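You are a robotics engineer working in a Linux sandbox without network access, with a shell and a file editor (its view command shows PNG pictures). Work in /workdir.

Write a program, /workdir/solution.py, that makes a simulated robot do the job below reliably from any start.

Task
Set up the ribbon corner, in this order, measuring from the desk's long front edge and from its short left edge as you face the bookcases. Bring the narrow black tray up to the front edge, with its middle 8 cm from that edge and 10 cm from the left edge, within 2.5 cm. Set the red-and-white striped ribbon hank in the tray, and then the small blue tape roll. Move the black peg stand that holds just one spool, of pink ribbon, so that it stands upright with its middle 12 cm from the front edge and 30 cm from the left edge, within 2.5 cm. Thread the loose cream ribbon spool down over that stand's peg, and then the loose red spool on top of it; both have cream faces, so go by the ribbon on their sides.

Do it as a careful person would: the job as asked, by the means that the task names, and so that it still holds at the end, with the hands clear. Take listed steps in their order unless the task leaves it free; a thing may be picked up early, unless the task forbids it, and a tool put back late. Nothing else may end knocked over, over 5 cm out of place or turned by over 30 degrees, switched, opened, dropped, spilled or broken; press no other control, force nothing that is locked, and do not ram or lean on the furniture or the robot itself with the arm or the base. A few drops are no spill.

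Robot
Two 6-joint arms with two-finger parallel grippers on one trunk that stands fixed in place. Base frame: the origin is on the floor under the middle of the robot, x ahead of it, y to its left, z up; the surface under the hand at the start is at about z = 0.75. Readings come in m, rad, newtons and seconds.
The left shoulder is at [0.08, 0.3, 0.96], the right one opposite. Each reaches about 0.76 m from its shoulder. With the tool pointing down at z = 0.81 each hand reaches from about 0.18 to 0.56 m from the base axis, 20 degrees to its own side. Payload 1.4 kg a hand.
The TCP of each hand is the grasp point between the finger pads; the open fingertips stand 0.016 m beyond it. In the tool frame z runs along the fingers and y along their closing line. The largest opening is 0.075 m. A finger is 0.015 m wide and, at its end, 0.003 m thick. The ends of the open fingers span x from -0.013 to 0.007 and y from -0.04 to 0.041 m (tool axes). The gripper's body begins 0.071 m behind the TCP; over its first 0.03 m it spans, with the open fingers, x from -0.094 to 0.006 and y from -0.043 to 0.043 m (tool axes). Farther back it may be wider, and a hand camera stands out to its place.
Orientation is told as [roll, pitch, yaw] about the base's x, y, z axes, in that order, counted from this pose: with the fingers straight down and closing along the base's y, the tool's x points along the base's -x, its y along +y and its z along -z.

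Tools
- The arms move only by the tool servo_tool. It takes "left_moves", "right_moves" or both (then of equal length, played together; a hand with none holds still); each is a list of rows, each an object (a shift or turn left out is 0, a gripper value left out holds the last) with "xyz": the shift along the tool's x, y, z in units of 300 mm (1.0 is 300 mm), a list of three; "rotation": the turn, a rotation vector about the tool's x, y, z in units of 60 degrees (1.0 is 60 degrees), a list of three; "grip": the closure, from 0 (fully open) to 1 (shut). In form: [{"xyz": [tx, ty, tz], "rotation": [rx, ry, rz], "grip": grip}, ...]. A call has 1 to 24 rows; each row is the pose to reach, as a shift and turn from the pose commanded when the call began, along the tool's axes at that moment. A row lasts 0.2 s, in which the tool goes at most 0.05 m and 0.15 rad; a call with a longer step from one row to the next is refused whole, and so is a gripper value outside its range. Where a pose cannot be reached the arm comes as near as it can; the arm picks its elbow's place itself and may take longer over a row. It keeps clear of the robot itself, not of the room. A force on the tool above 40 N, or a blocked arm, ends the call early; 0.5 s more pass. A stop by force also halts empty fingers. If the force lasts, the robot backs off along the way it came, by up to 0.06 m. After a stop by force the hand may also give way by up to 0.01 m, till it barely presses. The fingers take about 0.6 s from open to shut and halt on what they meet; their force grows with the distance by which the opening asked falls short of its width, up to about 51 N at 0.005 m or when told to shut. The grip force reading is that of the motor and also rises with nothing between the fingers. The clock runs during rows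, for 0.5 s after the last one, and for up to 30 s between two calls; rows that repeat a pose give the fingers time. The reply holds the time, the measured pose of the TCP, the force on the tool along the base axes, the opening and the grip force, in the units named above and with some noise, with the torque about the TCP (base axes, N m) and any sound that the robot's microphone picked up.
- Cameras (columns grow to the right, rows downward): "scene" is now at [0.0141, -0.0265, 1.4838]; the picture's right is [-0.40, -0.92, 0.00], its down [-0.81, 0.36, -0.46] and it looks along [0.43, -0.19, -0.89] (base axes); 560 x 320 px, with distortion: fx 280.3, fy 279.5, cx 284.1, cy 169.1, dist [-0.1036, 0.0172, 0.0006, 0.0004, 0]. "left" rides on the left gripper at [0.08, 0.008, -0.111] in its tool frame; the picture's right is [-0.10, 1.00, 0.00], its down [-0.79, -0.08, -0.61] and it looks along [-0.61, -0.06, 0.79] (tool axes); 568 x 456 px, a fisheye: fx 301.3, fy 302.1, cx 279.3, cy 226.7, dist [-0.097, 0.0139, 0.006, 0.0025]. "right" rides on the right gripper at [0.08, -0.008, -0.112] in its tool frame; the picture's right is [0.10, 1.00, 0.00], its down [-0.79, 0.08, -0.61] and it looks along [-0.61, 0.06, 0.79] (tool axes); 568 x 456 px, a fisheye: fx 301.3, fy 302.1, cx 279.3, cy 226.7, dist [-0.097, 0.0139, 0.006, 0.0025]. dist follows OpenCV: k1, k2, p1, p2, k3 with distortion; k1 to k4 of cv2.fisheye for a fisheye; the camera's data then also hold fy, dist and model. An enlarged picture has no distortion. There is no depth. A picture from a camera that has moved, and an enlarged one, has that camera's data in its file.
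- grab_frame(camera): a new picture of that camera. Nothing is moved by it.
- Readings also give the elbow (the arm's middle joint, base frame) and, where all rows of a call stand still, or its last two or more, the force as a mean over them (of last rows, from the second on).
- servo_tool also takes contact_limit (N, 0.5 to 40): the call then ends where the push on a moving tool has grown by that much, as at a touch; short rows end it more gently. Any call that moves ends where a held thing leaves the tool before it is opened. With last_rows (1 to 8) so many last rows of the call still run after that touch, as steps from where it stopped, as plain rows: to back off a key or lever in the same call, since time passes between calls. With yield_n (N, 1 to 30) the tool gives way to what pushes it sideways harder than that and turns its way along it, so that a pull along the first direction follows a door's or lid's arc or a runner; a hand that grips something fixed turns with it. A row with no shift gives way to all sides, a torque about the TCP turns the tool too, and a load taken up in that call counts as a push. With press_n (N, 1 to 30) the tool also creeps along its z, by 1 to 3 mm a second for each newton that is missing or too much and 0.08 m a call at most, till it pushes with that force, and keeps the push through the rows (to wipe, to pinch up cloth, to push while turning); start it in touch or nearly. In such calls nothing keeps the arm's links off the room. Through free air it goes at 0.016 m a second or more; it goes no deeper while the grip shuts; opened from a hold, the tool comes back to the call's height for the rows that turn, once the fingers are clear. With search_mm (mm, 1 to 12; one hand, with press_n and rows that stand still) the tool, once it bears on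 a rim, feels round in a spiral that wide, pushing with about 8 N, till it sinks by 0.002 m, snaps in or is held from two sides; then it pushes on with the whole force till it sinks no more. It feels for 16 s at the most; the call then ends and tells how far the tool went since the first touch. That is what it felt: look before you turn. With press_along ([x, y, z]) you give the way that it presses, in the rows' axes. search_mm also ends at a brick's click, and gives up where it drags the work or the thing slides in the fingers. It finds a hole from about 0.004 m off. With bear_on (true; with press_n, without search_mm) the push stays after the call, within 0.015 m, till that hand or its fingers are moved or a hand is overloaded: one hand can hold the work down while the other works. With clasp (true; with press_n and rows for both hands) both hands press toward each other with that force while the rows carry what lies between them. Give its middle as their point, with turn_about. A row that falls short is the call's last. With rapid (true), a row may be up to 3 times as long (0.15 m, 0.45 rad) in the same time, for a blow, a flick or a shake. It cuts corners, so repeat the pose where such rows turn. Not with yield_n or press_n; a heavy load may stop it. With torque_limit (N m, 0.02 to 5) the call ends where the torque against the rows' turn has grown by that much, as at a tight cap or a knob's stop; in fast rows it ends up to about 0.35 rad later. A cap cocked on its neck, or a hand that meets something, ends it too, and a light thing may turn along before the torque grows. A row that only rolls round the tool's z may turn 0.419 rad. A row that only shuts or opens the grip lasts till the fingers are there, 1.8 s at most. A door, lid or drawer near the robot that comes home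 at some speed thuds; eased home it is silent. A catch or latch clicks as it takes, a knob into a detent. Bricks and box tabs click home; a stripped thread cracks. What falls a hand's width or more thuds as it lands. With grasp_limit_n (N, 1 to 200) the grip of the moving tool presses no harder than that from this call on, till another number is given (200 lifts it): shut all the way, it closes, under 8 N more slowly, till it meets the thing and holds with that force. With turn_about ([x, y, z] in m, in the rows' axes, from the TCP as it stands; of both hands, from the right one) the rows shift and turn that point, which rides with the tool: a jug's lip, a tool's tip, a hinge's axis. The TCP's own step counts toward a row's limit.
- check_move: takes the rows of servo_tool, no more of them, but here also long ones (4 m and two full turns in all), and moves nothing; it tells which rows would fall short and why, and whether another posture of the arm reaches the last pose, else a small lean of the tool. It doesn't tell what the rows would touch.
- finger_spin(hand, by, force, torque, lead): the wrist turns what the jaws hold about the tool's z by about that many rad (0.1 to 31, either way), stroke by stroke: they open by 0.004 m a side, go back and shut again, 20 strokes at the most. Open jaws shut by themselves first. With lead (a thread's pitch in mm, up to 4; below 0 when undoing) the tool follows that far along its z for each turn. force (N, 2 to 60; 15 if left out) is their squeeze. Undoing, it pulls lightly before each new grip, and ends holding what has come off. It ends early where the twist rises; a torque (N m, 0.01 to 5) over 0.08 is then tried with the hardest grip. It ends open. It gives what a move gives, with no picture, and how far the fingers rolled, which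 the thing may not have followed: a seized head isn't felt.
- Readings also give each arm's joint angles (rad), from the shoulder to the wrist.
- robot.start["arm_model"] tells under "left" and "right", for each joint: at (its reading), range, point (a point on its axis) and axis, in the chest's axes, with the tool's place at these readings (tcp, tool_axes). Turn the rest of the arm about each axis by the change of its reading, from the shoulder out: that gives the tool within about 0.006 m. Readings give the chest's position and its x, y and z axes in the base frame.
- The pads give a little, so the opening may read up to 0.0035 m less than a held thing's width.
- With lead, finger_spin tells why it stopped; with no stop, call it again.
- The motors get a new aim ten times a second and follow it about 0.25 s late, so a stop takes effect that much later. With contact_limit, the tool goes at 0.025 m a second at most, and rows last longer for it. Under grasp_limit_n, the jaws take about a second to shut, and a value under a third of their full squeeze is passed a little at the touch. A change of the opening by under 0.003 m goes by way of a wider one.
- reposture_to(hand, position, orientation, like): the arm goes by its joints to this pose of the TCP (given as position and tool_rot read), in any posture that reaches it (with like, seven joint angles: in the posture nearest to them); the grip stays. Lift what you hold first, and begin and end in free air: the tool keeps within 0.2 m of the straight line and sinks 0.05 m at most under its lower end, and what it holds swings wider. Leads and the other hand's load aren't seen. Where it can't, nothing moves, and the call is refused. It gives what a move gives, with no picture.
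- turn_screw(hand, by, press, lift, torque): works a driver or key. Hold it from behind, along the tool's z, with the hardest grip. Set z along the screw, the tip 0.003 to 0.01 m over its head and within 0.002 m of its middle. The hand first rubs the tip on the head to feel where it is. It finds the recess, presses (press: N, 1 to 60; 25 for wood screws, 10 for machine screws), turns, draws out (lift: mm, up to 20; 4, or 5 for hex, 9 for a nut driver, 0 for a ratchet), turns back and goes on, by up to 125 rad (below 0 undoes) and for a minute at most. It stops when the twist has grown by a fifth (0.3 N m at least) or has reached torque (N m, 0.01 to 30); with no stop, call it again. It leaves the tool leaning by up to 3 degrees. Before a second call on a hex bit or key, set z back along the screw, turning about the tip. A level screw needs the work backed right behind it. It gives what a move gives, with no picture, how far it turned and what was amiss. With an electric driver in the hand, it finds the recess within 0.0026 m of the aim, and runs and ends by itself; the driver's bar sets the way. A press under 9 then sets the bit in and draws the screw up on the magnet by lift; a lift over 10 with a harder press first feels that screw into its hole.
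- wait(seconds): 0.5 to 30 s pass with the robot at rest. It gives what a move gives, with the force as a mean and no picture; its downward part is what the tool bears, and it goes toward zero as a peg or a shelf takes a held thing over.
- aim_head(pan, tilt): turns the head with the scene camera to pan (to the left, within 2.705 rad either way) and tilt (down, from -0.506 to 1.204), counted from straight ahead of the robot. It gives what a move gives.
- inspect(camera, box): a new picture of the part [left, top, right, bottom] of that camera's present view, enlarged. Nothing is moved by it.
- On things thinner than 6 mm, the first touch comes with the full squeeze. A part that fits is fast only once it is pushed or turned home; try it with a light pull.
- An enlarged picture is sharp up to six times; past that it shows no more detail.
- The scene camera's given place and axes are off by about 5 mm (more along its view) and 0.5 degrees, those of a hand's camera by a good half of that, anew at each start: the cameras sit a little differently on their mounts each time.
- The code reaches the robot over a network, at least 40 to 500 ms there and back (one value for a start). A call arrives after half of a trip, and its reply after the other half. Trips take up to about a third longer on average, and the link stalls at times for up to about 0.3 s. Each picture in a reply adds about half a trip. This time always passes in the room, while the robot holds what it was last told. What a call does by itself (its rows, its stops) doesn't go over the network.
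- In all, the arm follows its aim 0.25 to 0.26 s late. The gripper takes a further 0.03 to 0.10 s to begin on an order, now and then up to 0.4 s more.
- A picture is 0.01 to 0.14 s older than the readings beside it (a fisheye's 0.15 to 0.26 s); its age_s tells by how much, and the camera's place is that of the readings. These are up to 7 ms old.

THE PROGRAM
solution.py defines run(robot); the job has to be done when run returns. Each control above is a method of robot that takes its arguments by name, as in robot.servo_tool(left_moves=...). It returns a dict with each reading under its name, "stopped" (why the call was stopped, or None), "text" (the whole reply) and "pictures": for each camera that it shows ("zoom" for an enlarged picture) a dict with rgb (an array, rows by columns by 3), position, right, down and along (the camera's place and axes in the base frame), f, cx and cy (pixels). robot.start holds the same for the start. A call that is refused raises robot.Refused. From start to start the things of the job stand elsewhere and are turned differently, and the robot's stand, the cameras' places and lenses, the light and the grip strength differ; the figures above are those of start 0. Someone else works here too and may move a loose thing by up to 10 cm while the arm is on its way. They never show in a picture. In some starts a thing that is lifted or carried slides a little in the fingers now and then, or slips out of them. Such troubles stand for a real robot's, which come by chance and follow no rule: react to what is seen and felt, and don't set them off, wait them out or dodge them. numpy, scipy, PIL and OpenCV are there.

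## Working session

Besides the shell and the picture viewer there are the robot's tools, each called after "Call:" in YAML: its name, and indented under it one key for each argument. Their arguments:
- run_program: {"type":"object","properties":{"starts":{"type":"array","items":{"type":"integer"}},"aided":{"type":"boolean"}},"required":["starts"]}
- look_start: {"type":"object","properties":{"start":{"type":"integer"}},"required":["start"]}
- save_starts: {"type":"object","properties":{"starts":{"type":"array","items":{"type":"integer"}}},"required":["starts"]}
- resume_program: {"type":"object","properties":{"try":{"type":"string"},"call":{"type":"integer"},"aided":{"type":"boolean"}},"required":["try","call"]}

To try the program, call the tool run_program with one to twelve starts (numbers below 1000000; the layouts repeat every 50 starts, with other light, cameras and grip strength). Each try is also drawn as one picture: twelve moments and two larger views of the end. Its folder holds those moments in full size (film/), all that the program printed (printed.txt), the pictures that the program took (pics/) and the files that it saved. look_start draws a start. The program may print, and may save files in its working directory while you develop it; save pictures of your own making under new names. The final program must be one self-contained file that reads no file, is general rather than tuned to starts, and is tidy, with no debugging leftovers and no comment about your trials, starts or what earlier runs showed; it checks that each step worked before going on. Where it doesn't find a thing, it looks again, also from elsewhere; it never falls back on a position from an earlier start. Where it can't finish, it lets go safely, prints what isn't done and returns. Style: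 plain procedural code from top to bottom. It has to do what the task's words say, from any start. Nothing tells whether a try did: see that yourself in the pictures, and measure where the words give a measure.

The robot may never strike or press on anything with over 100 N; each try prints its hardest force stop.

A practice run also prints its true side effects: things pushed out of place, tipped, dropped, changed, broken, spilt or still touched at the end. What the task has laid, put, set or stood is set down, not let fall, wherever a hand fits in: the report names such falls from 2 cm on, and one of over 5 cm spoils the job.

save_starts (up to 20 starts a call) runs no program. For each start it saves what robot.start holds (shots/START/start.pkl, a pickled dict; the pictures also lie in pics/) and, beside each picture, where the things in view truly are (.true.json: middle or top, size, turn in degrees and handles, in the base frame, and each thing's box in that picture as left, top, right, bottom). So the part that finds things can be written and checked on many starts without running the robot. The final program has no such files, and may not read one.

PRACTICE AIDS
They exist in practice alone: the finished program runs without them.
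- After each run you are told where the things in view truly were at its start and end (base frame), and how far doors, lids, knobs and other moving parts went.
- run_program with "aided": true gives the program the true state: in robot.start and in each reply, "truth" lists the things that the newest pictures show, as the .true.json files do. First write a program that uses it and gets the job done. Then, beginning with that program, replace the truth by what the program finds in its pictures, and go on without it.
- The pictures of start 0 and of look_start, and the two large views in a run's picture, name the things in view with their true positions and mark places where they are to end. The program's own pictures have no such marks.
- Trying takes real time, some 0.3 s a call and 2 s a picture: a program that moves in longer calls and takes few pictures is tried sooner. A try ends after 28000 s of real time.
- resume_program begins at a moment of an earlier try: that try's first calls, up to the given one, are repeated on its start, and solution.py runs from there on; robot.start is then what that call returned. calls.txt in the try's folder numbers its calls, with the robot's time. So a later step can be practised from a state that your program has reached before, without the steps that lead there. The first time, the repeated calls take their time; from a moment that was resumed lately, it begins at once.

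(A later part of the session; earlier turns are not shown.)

View /workdir/view/scenes_0.png

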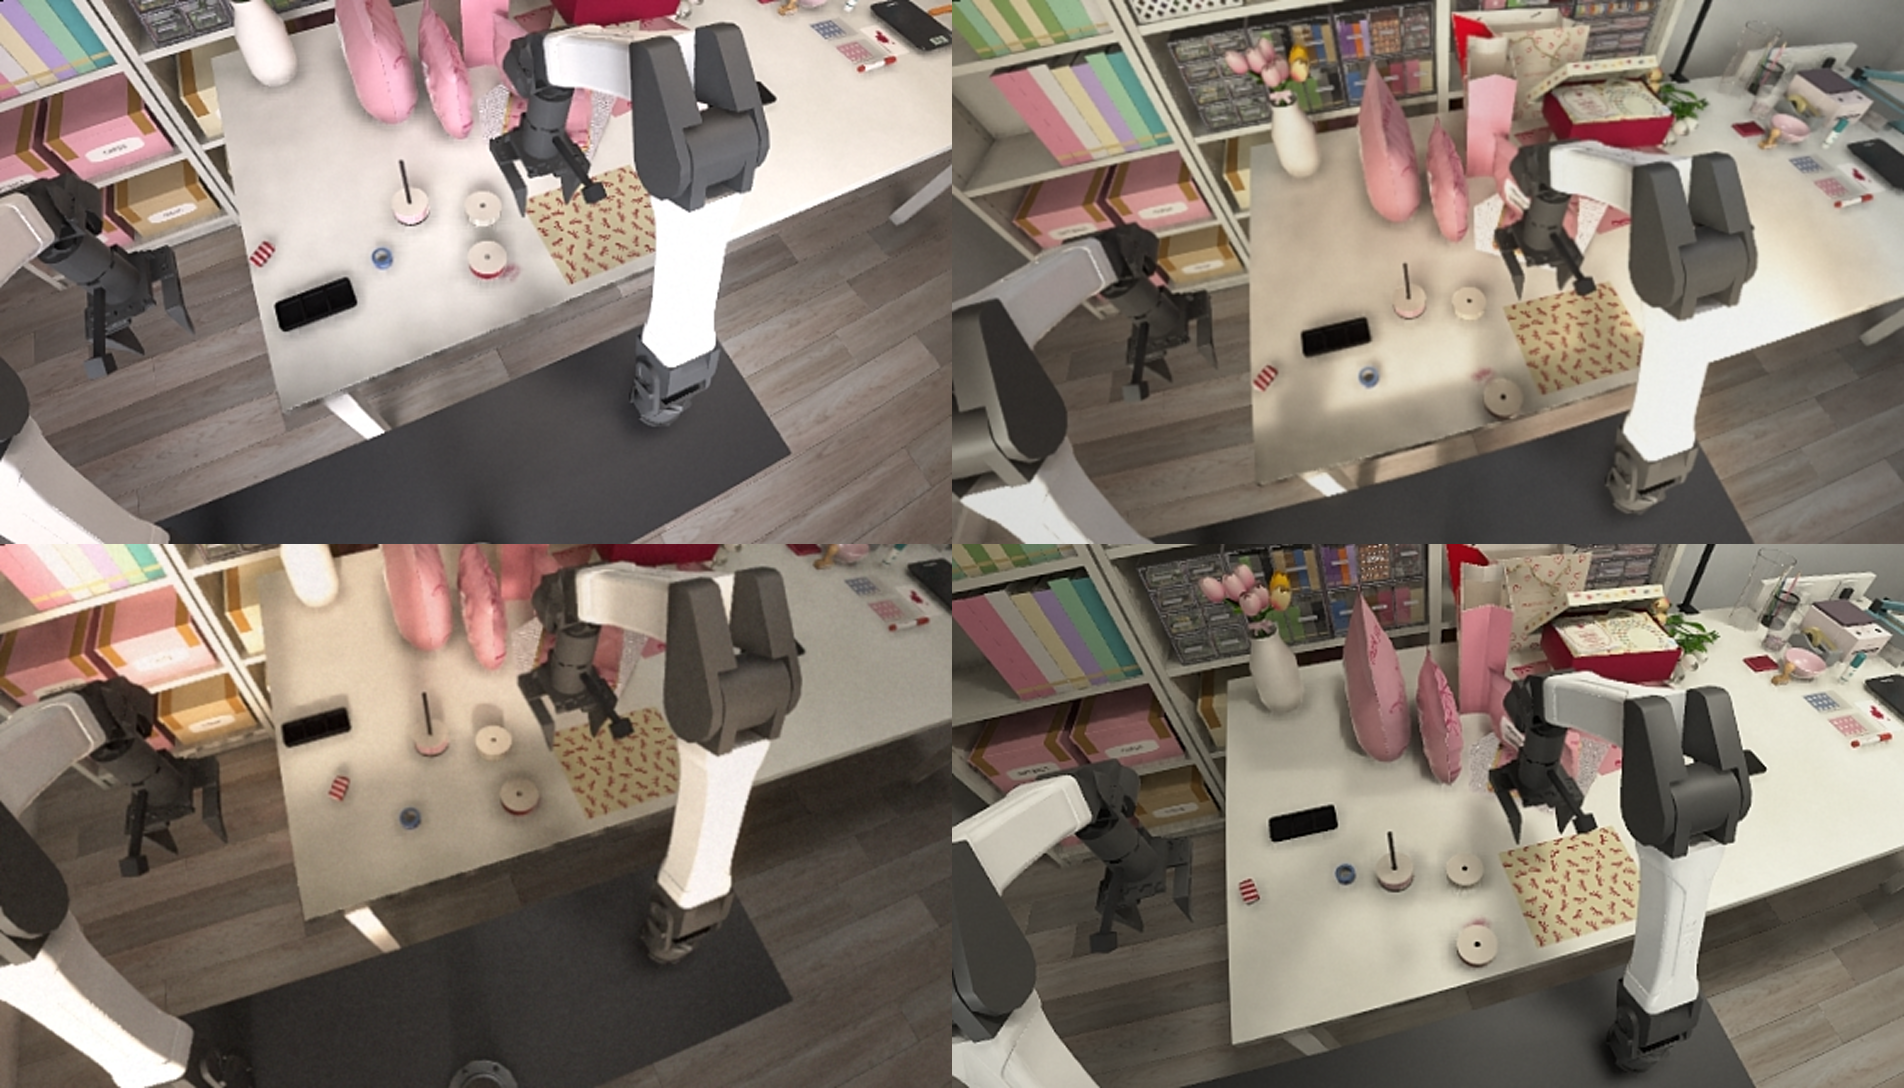

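View /workdir/view/scenes_4.png

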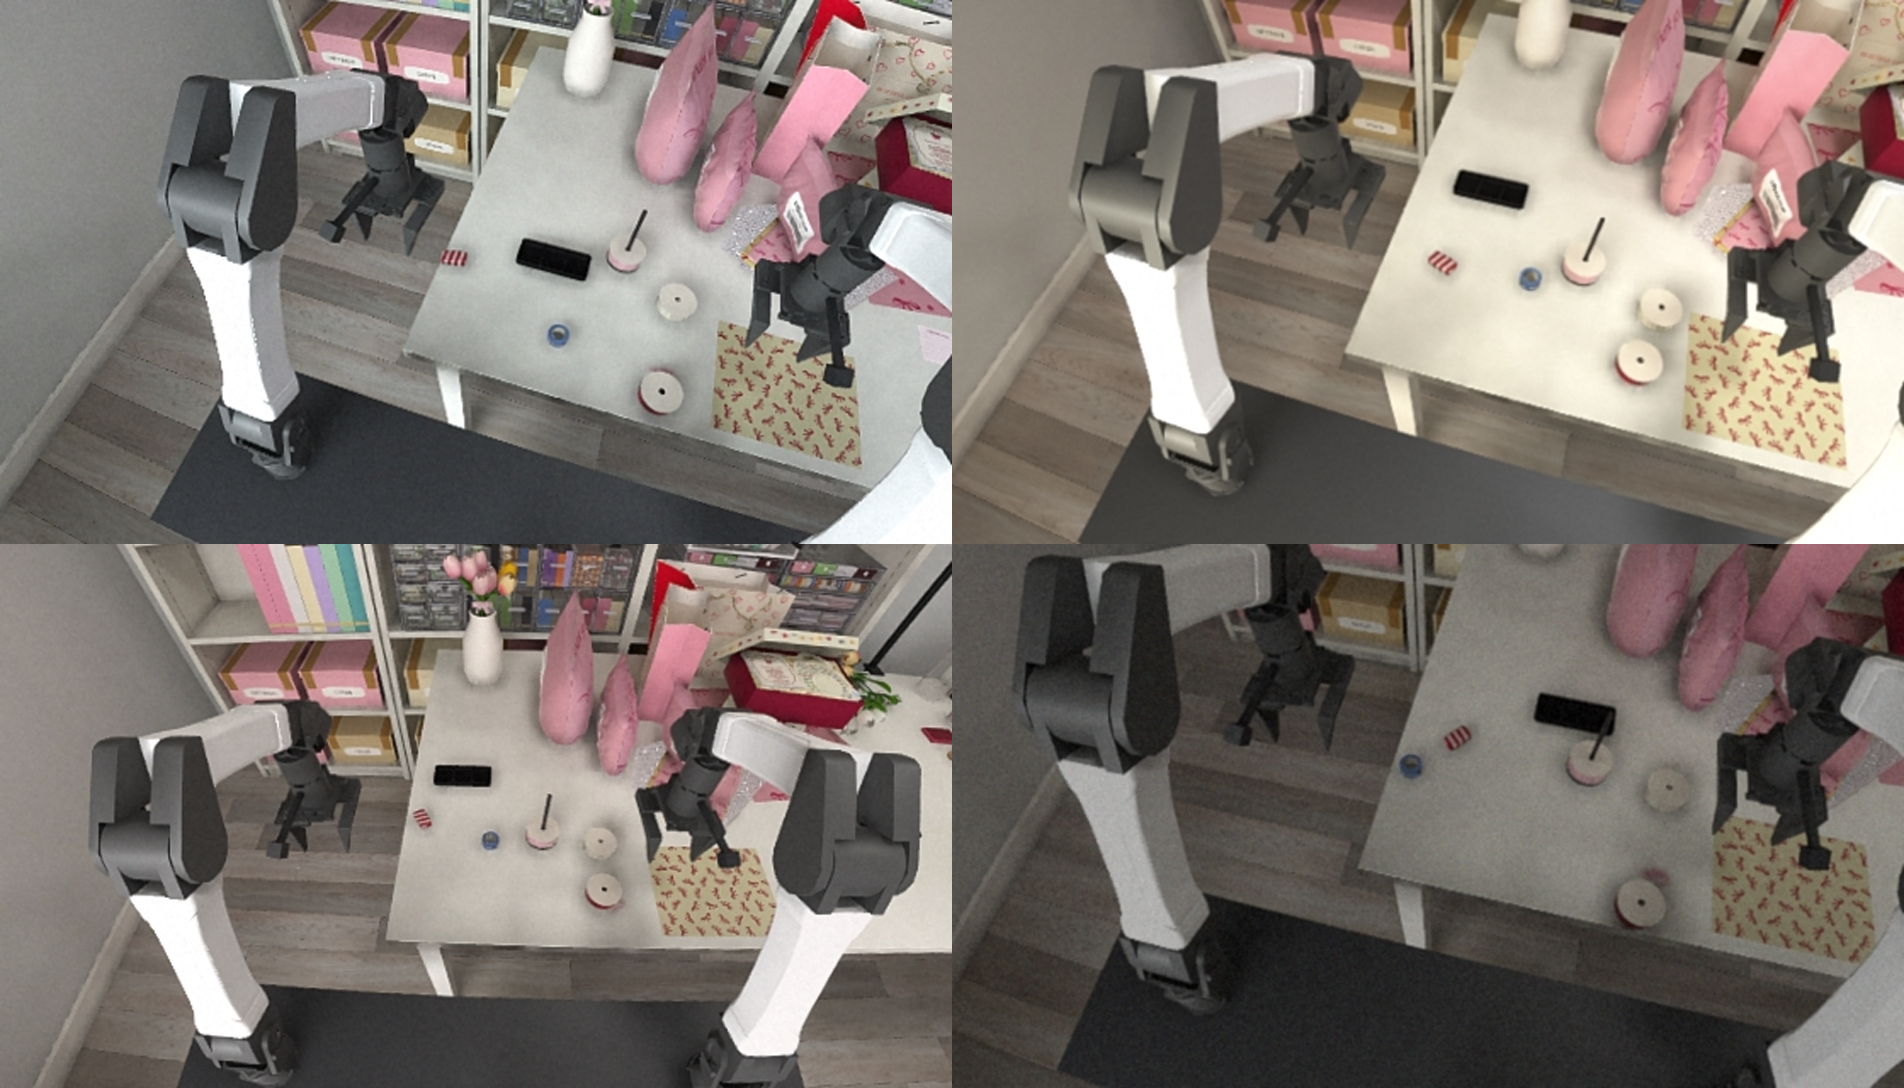

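View /workdir/view/scenes_8.png

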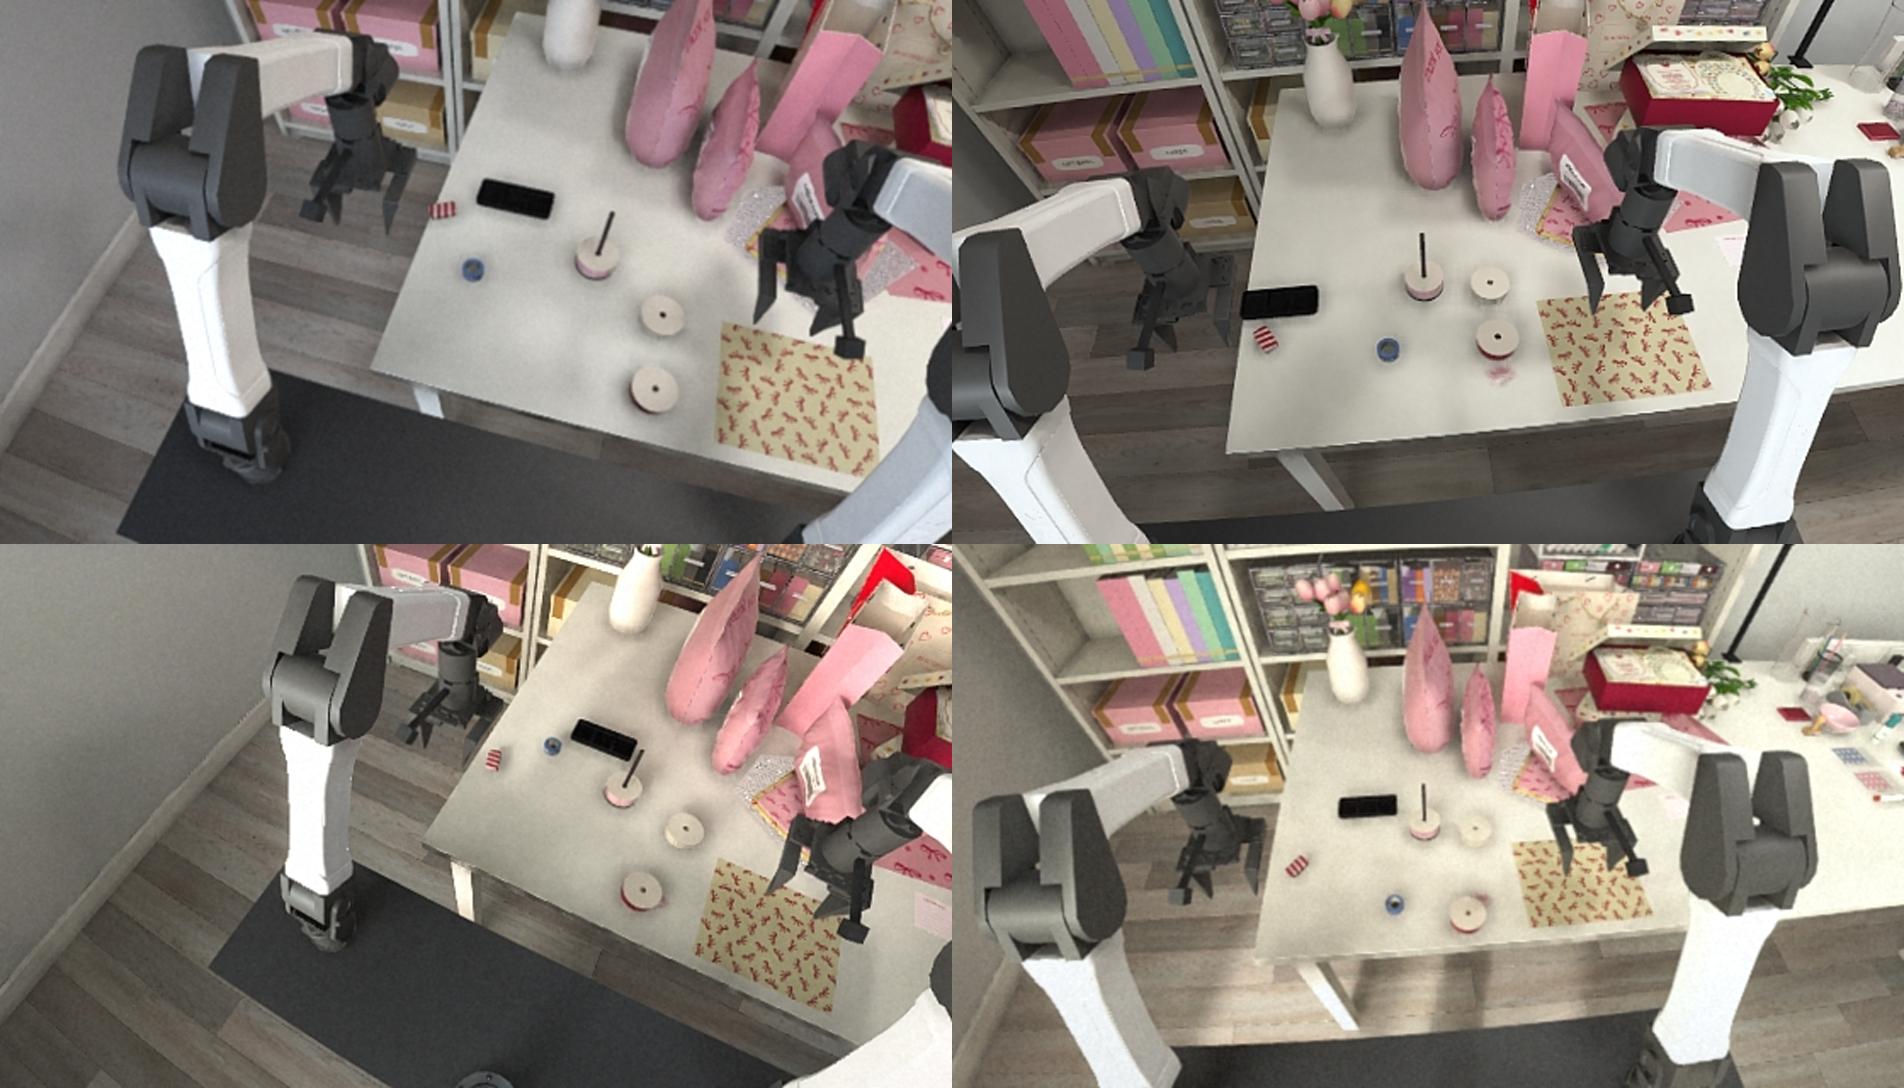

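Call:
look_start:
  start: 7

```text
t: 0.0
left_position: [0.3968, 0.3006, 0.8855]
left_tool_rot: [-0.007, -0.002, 0.0]
left_wrist_force: [0.4, 0.3, 0.4]
left_wrist_torque: [-0.02, 0.03, 0.02]
left_opening: 0.0749
left_gripper_force: 0.1
left_joint angles: [-0.005, 0.464, 0.0, 1.628, 1.047, 1.564, -0.005]
left_elbow: [0.1981, 0.301, 1.1959]
right_position: [0.3963, -0.2996, 0.8843]
right_tool_rot: [-0.005, 0.001, 0.008]
right_wrist_force: [-0.3, -0.3, -0.3]
right_wrist_torque: [0.04, 0.02, 0.0]
right_opening: 0.0749
right_gripper_force: 0.0
right_joint angles: [0.005, 0.466, 0.0, 1.63, 1.047, 1.576, -0.005]
right_elbow: [0.1989, -0.299, 1.1961]
chest position: [-0.0001, 0.0002, 0.9602]
chest axes: [[1.0, 0.0, 0.0], [0.0, 1.0, 0.0], [0.0, 0.0, 1.0]]
head pan, tilt: [0.243, 1.108]
pictures: runs/002_start7/pics/000_scene.png, runs/002_start7/pics/000_right.png, runs/002_start7/pics/000_left.png
```

```bash
cd /workdir; python3 - <<'E'
import cv2, numpy as np
ims=[cv2.imread(f'shots/{i}/pics/000_right.png') for i in (0,2,3,5,7,12)]
cv2.imwrite('view/rights.png',np.vstack([np.hstack(ims[:3]),np.hstack(ims[3:])]))
im=cv2.imread('runs/002_start7/pics/000_scene.png')
cv2.imwrite('view/s7.png',cv2.resize(im,None,fx=2.5,fy=2.5,interpolation=cv2.INTER_CUBIC))
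E
cat shots/0/pics/000_right.true.json; ls runs
```

```text
{"time_s": 0.0, "things": [{"name": "ribbon tray", "centre": [0.437, 0.101, 0.758], "size": [0.056, 0.135, 0.017], "yaw": 0.0, "tilt": 0, "foot_top_z": [0.75, 0.767], "box": [511, 175, 569, 221]}, {"name": "white packing desk", "centre": [0.755, -0.95, 0.375], "size": [2.3, 0.95, 0.75], "yaw": -90.0, "tilt": 0, "foot_top_z": [0.0, 0.75], "box": [-22, 57, 581, 334]}, {"name": "striped ribbon hank", "centre": [0.577, 0.169, 0.757], "size": [0.047, 0.027, 0.015], "yaw": 132.0, "tilt": 0, "foot_top_z": [0.75, 0.765], "box": [515, 255, 535, 278]}, {"name": "ribbon tray", "top": [0.437, 0.101, 0.754], "size": [0.05, 0.129], "yaw": 0.0}, {"name": "washi tape roll", "centre": [0.48, -0.032, 0.758], "size": [0.035, 0.035, 0.016], "yaw": 129.0, "tilt": 0, "foot_top_z": [0.75, 0.766], "box": [470, 203, 496, 234]}, {"name": "tall ribbon stand", "centre": [0.563, -0.115, 0.82], "size": [0.068, 0.068, 0.14], "yaw": -112.0, "tilt": 0, "foot_top_z": [0.75, 0.89], "box": [399, 243, 461, 364]}, {"name": "ribbon spool", "centre": [0.507, -0.239, 0.762], "size": [0.068, 0.068, 0.023], "yaw": -133.0, "tilt": 0, "foot_top_z": [0.75, 0.773], "box": [296, 199, 355, 264]}, {"name": "ribbon spool", "centre": [0.401, -0.202, 0.762], "size": [0.068, 0.068, 0.023], "yaw": 84.0, "tilt": 0, "foot_top_z": [0.75, 0.773], "box": [346, 98, 429, 183]}, {"name": "sheet of tissue paper", "centre": [0.405, -0.44, 0.75], "corners": [[0.505, -0.565, 0.75], [0.505, -0.315, 0.75], [0.305, -0.315, 0.75], [0.305, -0.565, 0.75]], "top_z": 0.75, "own_corners": [[0.305, -0.315, 0.75], [0.305, -0.565, 0.75], [0.505, -0.565, 0.75], [0.505, -0.315, 0.75]], "lies_open": 1.0, "box": [3, 1, 268, 223]}, {"name": "ribbon spool", "centre": [0.563, -0.115, 0.77], "size":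 [0.068, 0.068, 0.023], "yaw": -112.0, "tilt": 0, "foot_top_z": [0.758, 0.781], "box": [412, 246, 442, 280]}, {"name": "flat yellow parcel", "centre": [0.703, -0.478, 0.757], "size": [0.218, 0.182, 0.008], "yaw": -32.0, "tilt": 0, "foot_top_z": [0.753, 0.761], "box": [101, 256, 231, 315]}, {"name": "flat pink parcel", "centre": [0.708, -0.484, 0.764], "size": [0.223, 0.169, 0.006], "yaw": -31.0, "tilt": 0, "foot_top_z": [0.761, 0.767], "box": [104, 265, 222, 315]}, {"name": "bubble wrap sheet", "centre": [0.699, -0.495, 0.752], "size": [0.37, 0.319, 0.003], "yaw": -90.0, "tilt": 0, "foot_top_z": [0.75, 0.753], "box": [61, 238, 258, 342]}, {"name": "small filled mailer", "centre": [0.748, -0.477, 0.833], "size": [0.148, 0.276, 0.132], "yaw": -90.0, "tilt": 0, "foot_top_z": [0.767, 0.9], "box": [91, 284, 201, 433]}, {"name": "crumpled filled mailer", "centre": [0.826, -0.288, 0.85], "size": [0.103, 0.271, 0.201], "yaw": -90.0, "tilt": 0, "foot_top_z": [0.75, 0.951], "box": [286, 327, 301, 351]}]}002_start7
```

View /workdir/view/rights.png

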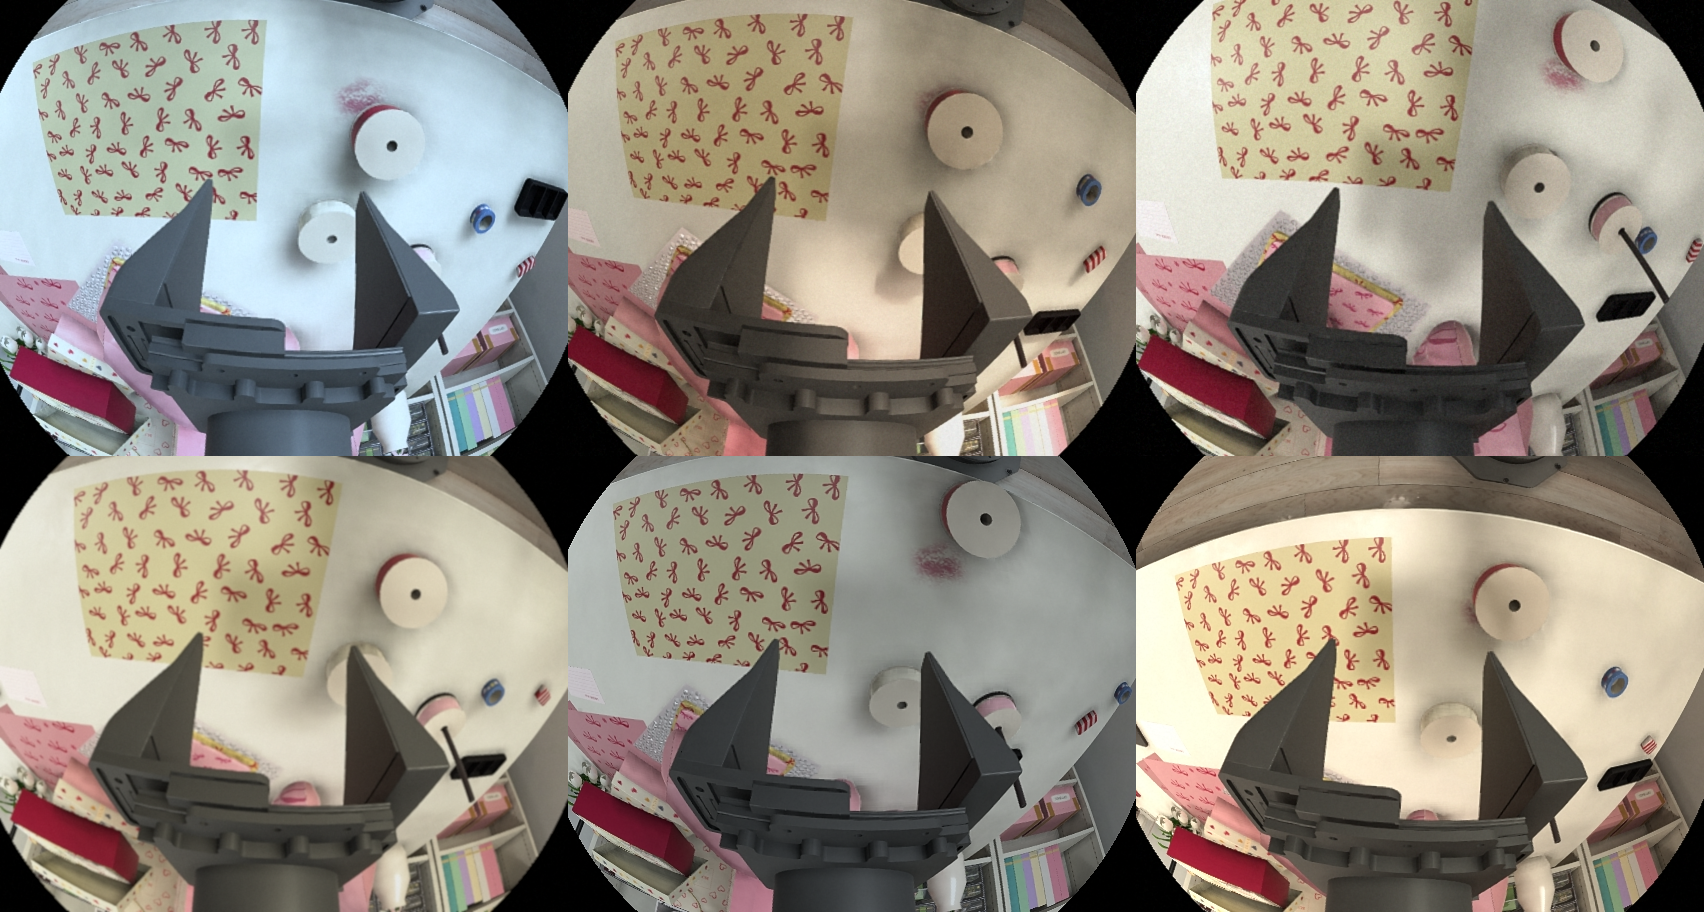

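Call:
save_starts:
  starts: [20,21,22,23,24,25,26,27,28,29,30,31,32,33,34,35,36,37,38,39]

```text
shots/20: start.pkl, pics/000_scene.true.json, pics/000_right.true.json, pics/000_left.true.json
shots/21: start.pkl, pics/000_scene.true.json, pics/000_right.true.json, pics/000_left.true.json
shots/22: start.pkl, pics/000_scene.true.json, pics/000_right.true.json, pics/000_left.true.json
shots/23: start.pkl, pics/000_scene.true.json, pics/000_right.true.json, pics/000_left.true.json
shots/24: start.pkl, pics/000_scene.true.json, pics/000_right.true.json, pics/000_left.true.json
shots/25: start.pkl, pics/000_scene.true.json, pics/000_right.true.json, pics/000_left.true.json
shots/26: start.pkl, pics/000_scene.true.json, pics/000_right.true.json, pics/000_left.true.json
shots/27: start.pkl, pics/000_scene.true.json, pics/000_right.true.json, pics/000_left.true.json
shots/28: start.pkl, pics/000_scene.true.json, pics/000_right.true.json, pics/000_left.true.json
shots/29: start.pkl, pics/000_scene.true.json, pics/000_right.true.json, pics/000_left.true.json
shots/30: start.pkl, pics/000_scene.true.json, pics/000_right.true.json, pics/000_left.true.json
shots/31: start.pkl, pics/000_scene.true.json, pics/000_right.true.json, pics/000_left.true.json
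shots/32: start.pkl, pics/000_scene.true.json, pics/000_right.true.json, pics/000_left.true.json
shots/33: start.pkl, pics/000_scene.true.json, pics/000_right.true.json, pics/000_left.true.json
shots/34: start.pkl, pics/000_scene.true.json, pics/000_right.true.json, pics/000_left.true.json
shots/35: start.pkl, pics/000_scene.true.json, pics/000_right.true.json, pics/000_left.true.json
shots/36: start.pkl, pics/000_scene.true.json, pics/000_right.true.json, pics/000_left.true.json
shots/37: start.pkl, pics/000_scene.true.json, pics/000_right.true.json, pics/000_left.true.json
shots/38: start.pkl, pics/000_scene.true.json, pics/000_right.true.json, pics/000_left.true.json
shots/39: start.pkl, pics/000_scene.true.json, pics/000_right.true.json, pics/000_left.true.json
```

```bash
cd /workdir; cat > solution.py <<'E'
import numpy as np, cv2, pickle, time
def run(robot):
    print(robot.start.keys())
    print(robot.start.get('truth'))
    def save(n, r):
        for c,p in r['pictures'].items():
            print(n, c, {k:(v.shape if k=='rgb' else v) for k,v in p.items()})
        print(n, r['text'])
    for n,b in [('tray',[150,150,220,205]),('stand',[215,85,310,170]),('peg',[222,88,262,138]),('hank',[135,130,175,170]),('roll',[205,135,245,170]),('spool',[265,135,310,170])]:
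        save(n, robot.inspect(camera='scene', box=b))
    save('rs', robot.inspect(camera='right', box=[340,90,440,190]))
    save('lt', robot.inspect(camera='left', box=[30,130,180,250]))
    save('rf', robot.inspect(camera='right', box=[150,130,420,340]))
    r=robot.servo_tool(left_moves=[{'xyz':[0,-0.1*(i+1),0]} for i in range(6)]+[{'xyz':[0,-0.6,0]}]*2)
    save('mv', r)
    print(r.keys())
    save('lt2', robot.inspect(camera='left', box=[150,80,400,280]))
    r=robot.check_move(left_moves=[{'xyz':[-1.0,0,0]}])
    print(r)
    r=robot.wait(seconds=1.0); print(r.keys()); print(r['text'])
    r=robot.aim_head(pan=0.0,tilt=1.0); save('head',r)
    r=robot.grab_frame(camera='left'); save('grab',r); print(r.keys())
E
```

```text
(no output)
```

Call:
run_program:
  starts: [0]
  aided: true

```text
start 0: the program ran to its end; ended at 13 s after 15 calls; force stops 0; side effects: none; picture: runs/004_start0/film.png
truly, at the start (base frame, m): ribbon tray middle [0.437, 0.101, 0.758], turned 0.0 degrees; white packing desk middle [0.755, -0.95, 0.375], turned -90.0 degrees; striped ribbon hank middle [0.577, 0.169, 0.757], turned 132.0 degrees; ribbon tray top [0.437, 0.101, 0.754], turned 0.0 degrees; washi tape roll middle [0.48, -0.032, 0.758], turned 129.0 degrees; tall ribbon stand middle [0.563, -0.115, 0.82], turned -112.0 degrees; ribbon spool middle [0.507, -0.239, 0.762], turned -133.0 degrees; ribbon spool middle [0.401, -0.202, 0.762], turned 84.0 degrees; sheet of tissue paper middle [0.405, -0.44, 0.75], its own corners [[0.305, -0.315, 0.75], [0.305, -0.565, 0.75], [0.505, -0.565, 0.75], [0.505, -0.315, 0.75]], 100% lying open; ribbon spool middle [0.563, -0.115, 0.77], turned -112.0 degrees; flat yellow parcel middle [0.703,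 -0.478, 0.757], turned -32.0 degrees; flat pink parcel middle [0.708, -0.484, 0.764], turned -31.0 degrees; bubble wrap sheet middle [0.699, -0.495, 0.752], turned -90.0 degrees; small filled mailer middle [0.748, -0.477, 0.833], turned -90.0 degrees; crumpled filled mailer middle [0.826, -0.288, 0.85], turned -90.0 degrees
truly, at the end (base frame, m): ribbon tray middle [0.437, 0.101, 0.758], turned 0.0 degrees; white packing desk middle [0.755, -0.95, 0.375], turned -90.0 degrees; striped ribbon hank middle [0.577, 0.169, 0.757], turned 132.0 degrees; ribbon tray top [0.437, 0.101, 0.754], turned 0.0 degrees; washi tape roll middle [0.48, -0.032, 0.758], turned 129.0 degrees; tall ribbon stand middle [0.563, -0.115, 0.82], turned -112.0 degrees; ribbon spool middle [0.507, -0.239, 0.762], turned -133.0 degrees; ribbon spool middle [0.401, -0.202, 0.762], turned 84.0 degrees; sheet of tissue paper middle [0.405, -0.44, 0.75], its own corners [[0.305, -0.315, 0.75], [0.305, -0.565, 0.75], [0.505, -0.565, 0.75], [0.505, -0.315, 0.75]], 100% lying open; ribbon spool middle [0.563, -0.115, 0.77], turned -112.0 degrees; flat yellow parcel middle [0.703, -0.478, 0.757], turned -32.0 degrees; flat pink parcel middle [0.708, -0.484, 0.764], turned -31.0 degrees; bubble wrap sheet middle [0.699, -0.495, 0.752], turned -90.0 degrees; small filled mailer middle [0.748, -0.477, 0.833], turned -90.0 degrees; crumpled filled mailer middle [0.826, -0.288, 0.85], turned -90.0 degrees
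, 'foot_top_z': [0.75, 0.951]}], 'pictures': {}}
dict_keys(['stopped', 'text', 't', 'left_position', 'left_tool_rot', 'left_wrist_force', 'left_mean force', 'left_wrist_torque', 'left_opening', 'left_gripper_force', 'left_joint angles', 'left_elbow', 'right_position', 'right_tool_rot', 'right_wrist_force', 'right_mean force', 'right_wrist_torque', 'right_opening', 'right_gripper_force', 'right_joint angles', 'right_elbow', 'chest position', 'chest axes', 'head pan, tilt', 'truth', 'pictures'])
t: 10.5
left_position: [0.3968, 0.1188, 0.8891]
left_tool_rot: [-0.019, -0.009, -0.005]
left_wrist_force: [-4.5, 1.9, -0.4]
left_mean force: [-3.85, 2.27, -0.57]
left_wrist_torque: [-0.06, 0.05, -0.05]
left_opening: 0.0749
left_gripper_force: 0.0
left_joint angles: [0.44, 0.606, 0.0, 1.393, 1.127, 1.557, 0.433]
left_elbow: [0.2141, 0.228, 1.1769]
right_position: [0.3968, -0.2994, 0.8844]
right_tool_rot: [-0.007, 0.0, 0.01]
right_wrist_force: [0.7, -0.7, -0.4]
right_mean force: [-0.16, 0.07, -0.02]
right_wrist_torque: [0.0, 0.01, 0.03]
right_opening: 0.0749
right_gripper_force: 0.1
right_joint angles: [0.005, 0.468, 0.0, 1.63, 1.045, 1.578, -0.005]
right_elbow: [0.199, -0.2989, 1.1959]
chest position: [0.0, -0.0, 0.96]
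chest axes: [[1.0, 0.0, 0.0], [0.0, 1.0, 0.0], [0.0, 0.0, 1.0]]
head pan, tilt: [-0.415, 1.087]
head t: 12.2
left_position: [0.3968, 0.1188, 0.8891]
left_tool_rot: [-0.019, -0.009, -0.005]
left_wrist_force: [-2.8, 1.2, -0.5]
left_wrist_torque: [-0.09, 0.02, -0.02]
left_opening: 0.0749
left_gripper_force: 0.1
left_joint angles: [0.44, 0.606, 0.0, 1.393, 1.127, 1.557, 0.433]
left_elbow: [0.2141, 0.228, 1.1769]
right_position: [0.3968, -0.2994, 0.8844]
right_tool_rot: [-0.007, 0.0, 0.01]
right_wrist_force: [0.5, -0.5, 0.4]
right_wrist_torque: [-0.03, 0.0, -0.02]
right_opening: 0.0749
right_gripper_force: 0.1
right_joint angles: [0.005, 0.468, 0.0, 1.63, 1.045, 1.578, -0.005]
right_elbow: [0.199, -0.2989, 1.1959]
chest position: [0.0, -0.0, 0.96]
chest axes: [[1.0, 0.0, 0.0], [0.0, 1.0, 0.0], [0.0, 0.0, 1.0]]
head pan, tilt: [-0.002, 0.998]
grab left {'position': array([0.3159, 0.1294, 1.0007]), 'right': array([ 0.1033,  0.9945, -0.0187]), 'down': array([ 0.7816, -0.0694,  0.6198]), 'along': array([ 0.6151, -0.0786, -0.7846]), 'f': 301.3, 'cx': 279.3, 'cy': 226.7, 'fy': 302.1, 'dist': array([-0.097 ,  0.0139,  0.006 ,  0.0025]), 'model': 'fisheye', 'age_s': 0.199, 'rgb': (456, 568, 3)}
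grab taken
dict_keys(['stopped', 'text', 'taken', 'truth', 'pictures'])
```

```bash
cd /workdir; ls -R runs/004_start0 | head -80; cat runs/004_start0/calls.txt; grep -v "^left_\|^right_\|^chest\|^head" runs/004_start0/printed.txt | cut -c1-600 | head -60
```

```text
runs/004_start0:
calls.txt
film
film.png
pics
printed.txt
solution.py

runs/004_start0/film:
00_0s.png
01_0s.png
02_0s.png
03_8s.png
04_8s.png
05_8s.png
06_8s.png
07_8s.png
08_8s.png
09_13s.png
10_13s.png
11_13s.png

runs/004_start0/pics:
000_left.json
000_left.png
000_right.json
000_right.png
000_scene.json
000_scene.png
001_zoom.json
001_zoom.png
002_zoom.json
002_zoom.png
003_zoom.json
003_zoom.png
004_zoom.json
004_zoom.png
005_zoom.json
005_zoom.png
006_zoom.json
006_zoom.png
007_zoom.json
007_zoom.png
008_zoom.json
008_zoom.png
009_zoom.json
009_zoom.png
012_zoom.json
012_zoom.png
016_left.json
016_left.png
1 0.2 s inspect
2 0.8 s inspect
3 1.4 s inspect
4 2.0 s inspect
5 2.6 s inspect
6 3.2 s inspect
7 3.8 s inspect
8 4.3 s inspect
9 4.9 s inspect
10 7.7 s servo_tool
11 8.0 s inspect
12 8.7 s check_move
13 10.5 s wait
14 12.2 s aim_head
15 12.6 s grab_frame
dict_keys(['stopped', 'text', 't', 'left_position', 'left_tool_rot', 'left_wrist_force', 'left_wrist_torque', 'left_opening', 'left_gripper_force', 'left_joint angles', 'left_elbow', 'right_position', 'right_tool_rot', 'right_wrist_force', 'right_wrist_torque', 'right_opening', 'right_gripper_force', 'right_joint angles', 'right_elbow', 'chest position', 'chest axes', 'head pan, tilt', 'truth', 'pictures', 'arm_model'])
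[{'name': 'ribbon tray', 'centre': [0.437, 0.101, 0.758], 'size': [0.056, 0.135, 0.017], 'yaw': 0.0, 'tilt': 0, 'foot_top_z': [0.75, 0.767]}, {'name': 'white packing desk', 'centre': [0.755, -0.95, 0.375], 'size': [2.3, 0.95, 0.75], 'yaw': -90.0, 'tilt': 0, 'foot_top_z': [0.0, 0.75]}, {'name': 'striped ribbon hank', 'centre': [0.577, 0.169, 0.757], 'size': [0.047, 0.027, 0.015], 'yaw': 132.0, 'tilt': 0, 'foot_top_z': [0.75, 0.765]}, {'name': 'ribbon tray', 'top': [0.437, 0.101, 0.754], 'size': [0.05, 0.129], 'yaw': 0.0}, {'name': 'washi tape roll', 'centre': [0.48, -0.032, 0.758], 'size': [0.0
tray zoom {'position': array([ 0.0141, -0.0265,  1.4838]), 'right': array([-0.403 , -0.9152,  0.    ]), 'down': array([-0.8105,  0.3569, -0.4645]), 'along': array([ 0.4251, -0.1872, -0.8856]), 'f': 1574.2, 'cx': 847.6, 'cy': 110.7, 'age_s': 0.04, 'rgb': (318, 560, 3)}
tray 5.62 times; it has an f, cx and cy of its own
stand zoom {'position': array([ 0.0141, -0.0265,  1.4838]), 'right': array([-0.403 , -0.9152,  0.    ]), 'down': array([-0.8105,  0.3569, -0.4645]), 'along': array([ 0.4251, -0.1872, -0.8856]), 'f': 1028.7, 'cx': 360.8, 'cy': 314.8, 'age_s': 0.051, 'rgb': (318, 560, 3)}
stand 3.67 times; it has an f, cx and cy of its own
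peg zoom {'position': array([ 0.0141, -0.0265,  1.4838]), 'right': array([-0.403 , -0.9152,  0.    ]), 'down': array([-0.8105,  0.3569, -0.4645]), 'along': array([ 0.4251, -0.1872, -0.8856]), 'f': 1736.8, 'cx': 543.9, 'cy': 511.5, 'age_s': 0.039, 'rgb': (318, 560, 3)}
peg 6.20 times; it has an f, cx and cy of its own
hank zoom {'position': array([ 0.0141, -0.0265,  1.4838]), 'right': array([-0.403 , -0.9152,  0.    ]), 'down': array([-0.8105,  0.3569, -0.4645]), 'along': array([ 0.4251, -0.1872, -0.8856]), 'f': 2152.4, 'cx': 1297.8, 'cy': 311.3, 'age_s': 0.037, 'rgb': (318, 560, 3)}
hank 7.68 times; it has an f, cx and cy of its own
roll zoom {'position': array([ 0.0141, -0.0265,  1.4838]), 'right': array([-0.403 , -0.9152,  0.    ]), 'down': array([-0.8105,  0.3569, -0.4645]), 'along': array([ 0.4251, -0.1872, -0.8856]), 'f': 2516.2, 'cx': 814.4, 'cy': 310.1, 'age_s': 0.024, 'rgb': (318, 560, 3)}
roll 8.98 times; it has an f, cx and cy of its own
spool zoom {'position': array([ 0.0141, -0.0265,  1.4838]), 'right': array([-0.403 , -0.9152,  0.    ]), 'down': array([-0.8105,  0.3569, -0.4645]), 'along': array([ 0.4251, -0.1872, -0.8856]), 'f': 2537.3, 'cx': 249.3, 'cy': 310.0, 'age_s': 0.035, 'rgb': (318, 560, 3)}
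spool 9.05 times; it has an f, cx and cy of its own
rs zoom {'position': array([ 0.3164, -0.3077,  0.9963]), 'right': array([-0.108 ,  0.9941, -0.0073]), 'down': array([0.7869, 0.0899, 0.6106]), 'along': array([ 0.6076,  0.0602, -0.7919]), 'f': 1179.5, 'cx': -243.8, 'cy': 701.4, 'age_s': 0.229, 'rgb': (568, 568, 3)}
rs 3.91 times; it has an f, cx and cy of its own
lt zoom {'position': array([0.3176, 0.3086, 0.9973]), 'right': array([ 0.1004,  0.9949, -0.0076]), 'down': array([ 0.7846, -0.0744,  0.6155]), 'along': array([ 0.6118, -0.0677, -0.7881]), 'f': 585.5, 'cx': 770.9, 'cy': 399.5, 'age_s': 0.192, 'rgb': (568, 568, 3)}
lt 1.94 times; it has an f, cx and cy of its own
rf zoom {'position': array([ 0.3164, -0.3078,  0.9963]), 'right': array([-0.108 ,  0.9941, -0.0073]), 'down': array([0.7869, 0.0899, 0.6106]), 'along': array([ 0.6076,  0.0602, -0.7919]), 'f': 536.0, 'cx': 269.2, 'cy': 264.1, 'age_s': 0.214, 'rgb': (568, 568, 3)}
rf 1.78 times; it has an f, cx and cy of its own
mv t: 7.7
left joints allow a turn about the tool's z of: [2.618, -1.571]
dict_keys(['stopped', 'text', 't', 'left_position', 'left_tool_rot', 'left_wrist_force', 'left_mean force', 'left_wrist_torque', 'left_opening', 'left_gripper_force', 'left_joint angles', 'left_elbow', 'right_position', 'right_tool_rot', 'right_wrist_force', 'right_mean force', 'right_wrist_torque', 'right_opening', 'right_gripper_force', 'right_joint angles', 'right_elbow', "left joints allow a turn about the tool's z of", 'chest position', 'chest axes', 'head pan, tilt', 'truth', 'pictures'])
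lt2 zoom {'position': array([0.3158, 0.1295, 1.0007]), 'right': array([ 0.1032,  0.9945, -0.0188]), 'down': array([ 0.7818, -0.0694,  0.6195]), 'along': array([ 0.6148, -0.0786, -0.7848]), 'f': 557.4, 'cx': 295.5, 'cy': 396.9, 'age_s': 0.19, 'rgb': (568, 568, 3)}
lt2 1.85 times; it has an f, cx and cy of its own
{'stopped': None, 'text': 'left hand would fall short: row 1 (row 1: joint 4 at its end (1 is at the shoulder); short by 0.207 m and 0.0 rad; no clear posture reaches the last pose from here)', 'left hand would fall short': 'row 1 (row 1: joint 4 at its end (1 is at the shoulder); short by 0.207 m and 0.0 rad; no clear posture reaches the last pose from here)', 'truth': [{'name': 'ribbon tray', 'centre': [0.437, 0.101, 0.758], 'size': [0.056, 0.135, 0.017], 'yaw': 0.0, 'tilt': 0, 'foot_top_z': [0.75, 0.767]}, {'name': 'white packing desk', 'centre': [0.755, -0.95, 0.375], 'size': [2.3, 0.95, 0
dict_keys(['stopped', 'text', 't', 'left_position', 'left_tool_rot', 'left_wrist_force', 'left_mean force', 'left_wrist_torque', 'left_opening', 'left_gripper_force', 'left_joint angles', 'left_elbow', 'right_position', 'right_tool_rot', 'right_wrist_force', 'right_mean force', 'right_wrist_torque', 'right_opening', 'right_gripper_force', 'right_joint angles', 'right_elbow', 'chest position', 'chest axes', 'head pan, tilt', 'truth', 'pictures'])
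t: 10.5
grab left {'position': array([0.3159, 0.1294, 1.0007]), 'right': array([ 0.1033,  0.9945, -0.0187]), 'down': array([ 0.7816, -0.0694,  0.6198]), 'along': array([ 0.6151, -0.0786, -0.7846]), 'f': 301.3, 'cx': 279.3, 'cy': 226.7, 'fy': 302.1, 'dist': array([-0.097 ,  0.0139,  0.006 ,  0.0025]), 'model': 'fisheye', 'age_s': 0.199, 'rgb': (456, 568, 3)}
grab taken
dict_keys(['stopped', 'text', 'taken', 'truth', 'pictures'])
```

```bash
cd /workdir; python3 - <<'E'
import cv2, numpy as np
P='runs/004_start0/pics/'
ims=[cv2.imread(P+f'{i:03d}_zoom.png') for i in range(1,7)]
cv2.imwrite('view/a.png',np.vstack([np.hstack(ims[:3]),np.hstack(ims[3:])]))
ims=[cv2.imread(P+f'{i:03d}_zoom.png') for i in (7,8,9,12)]
cv2.imwrite('view/b.png',np.vstack([np.hstack(ims[:2]),np.hstack(ims[2:])]))
E
```

```text
(no output)
```

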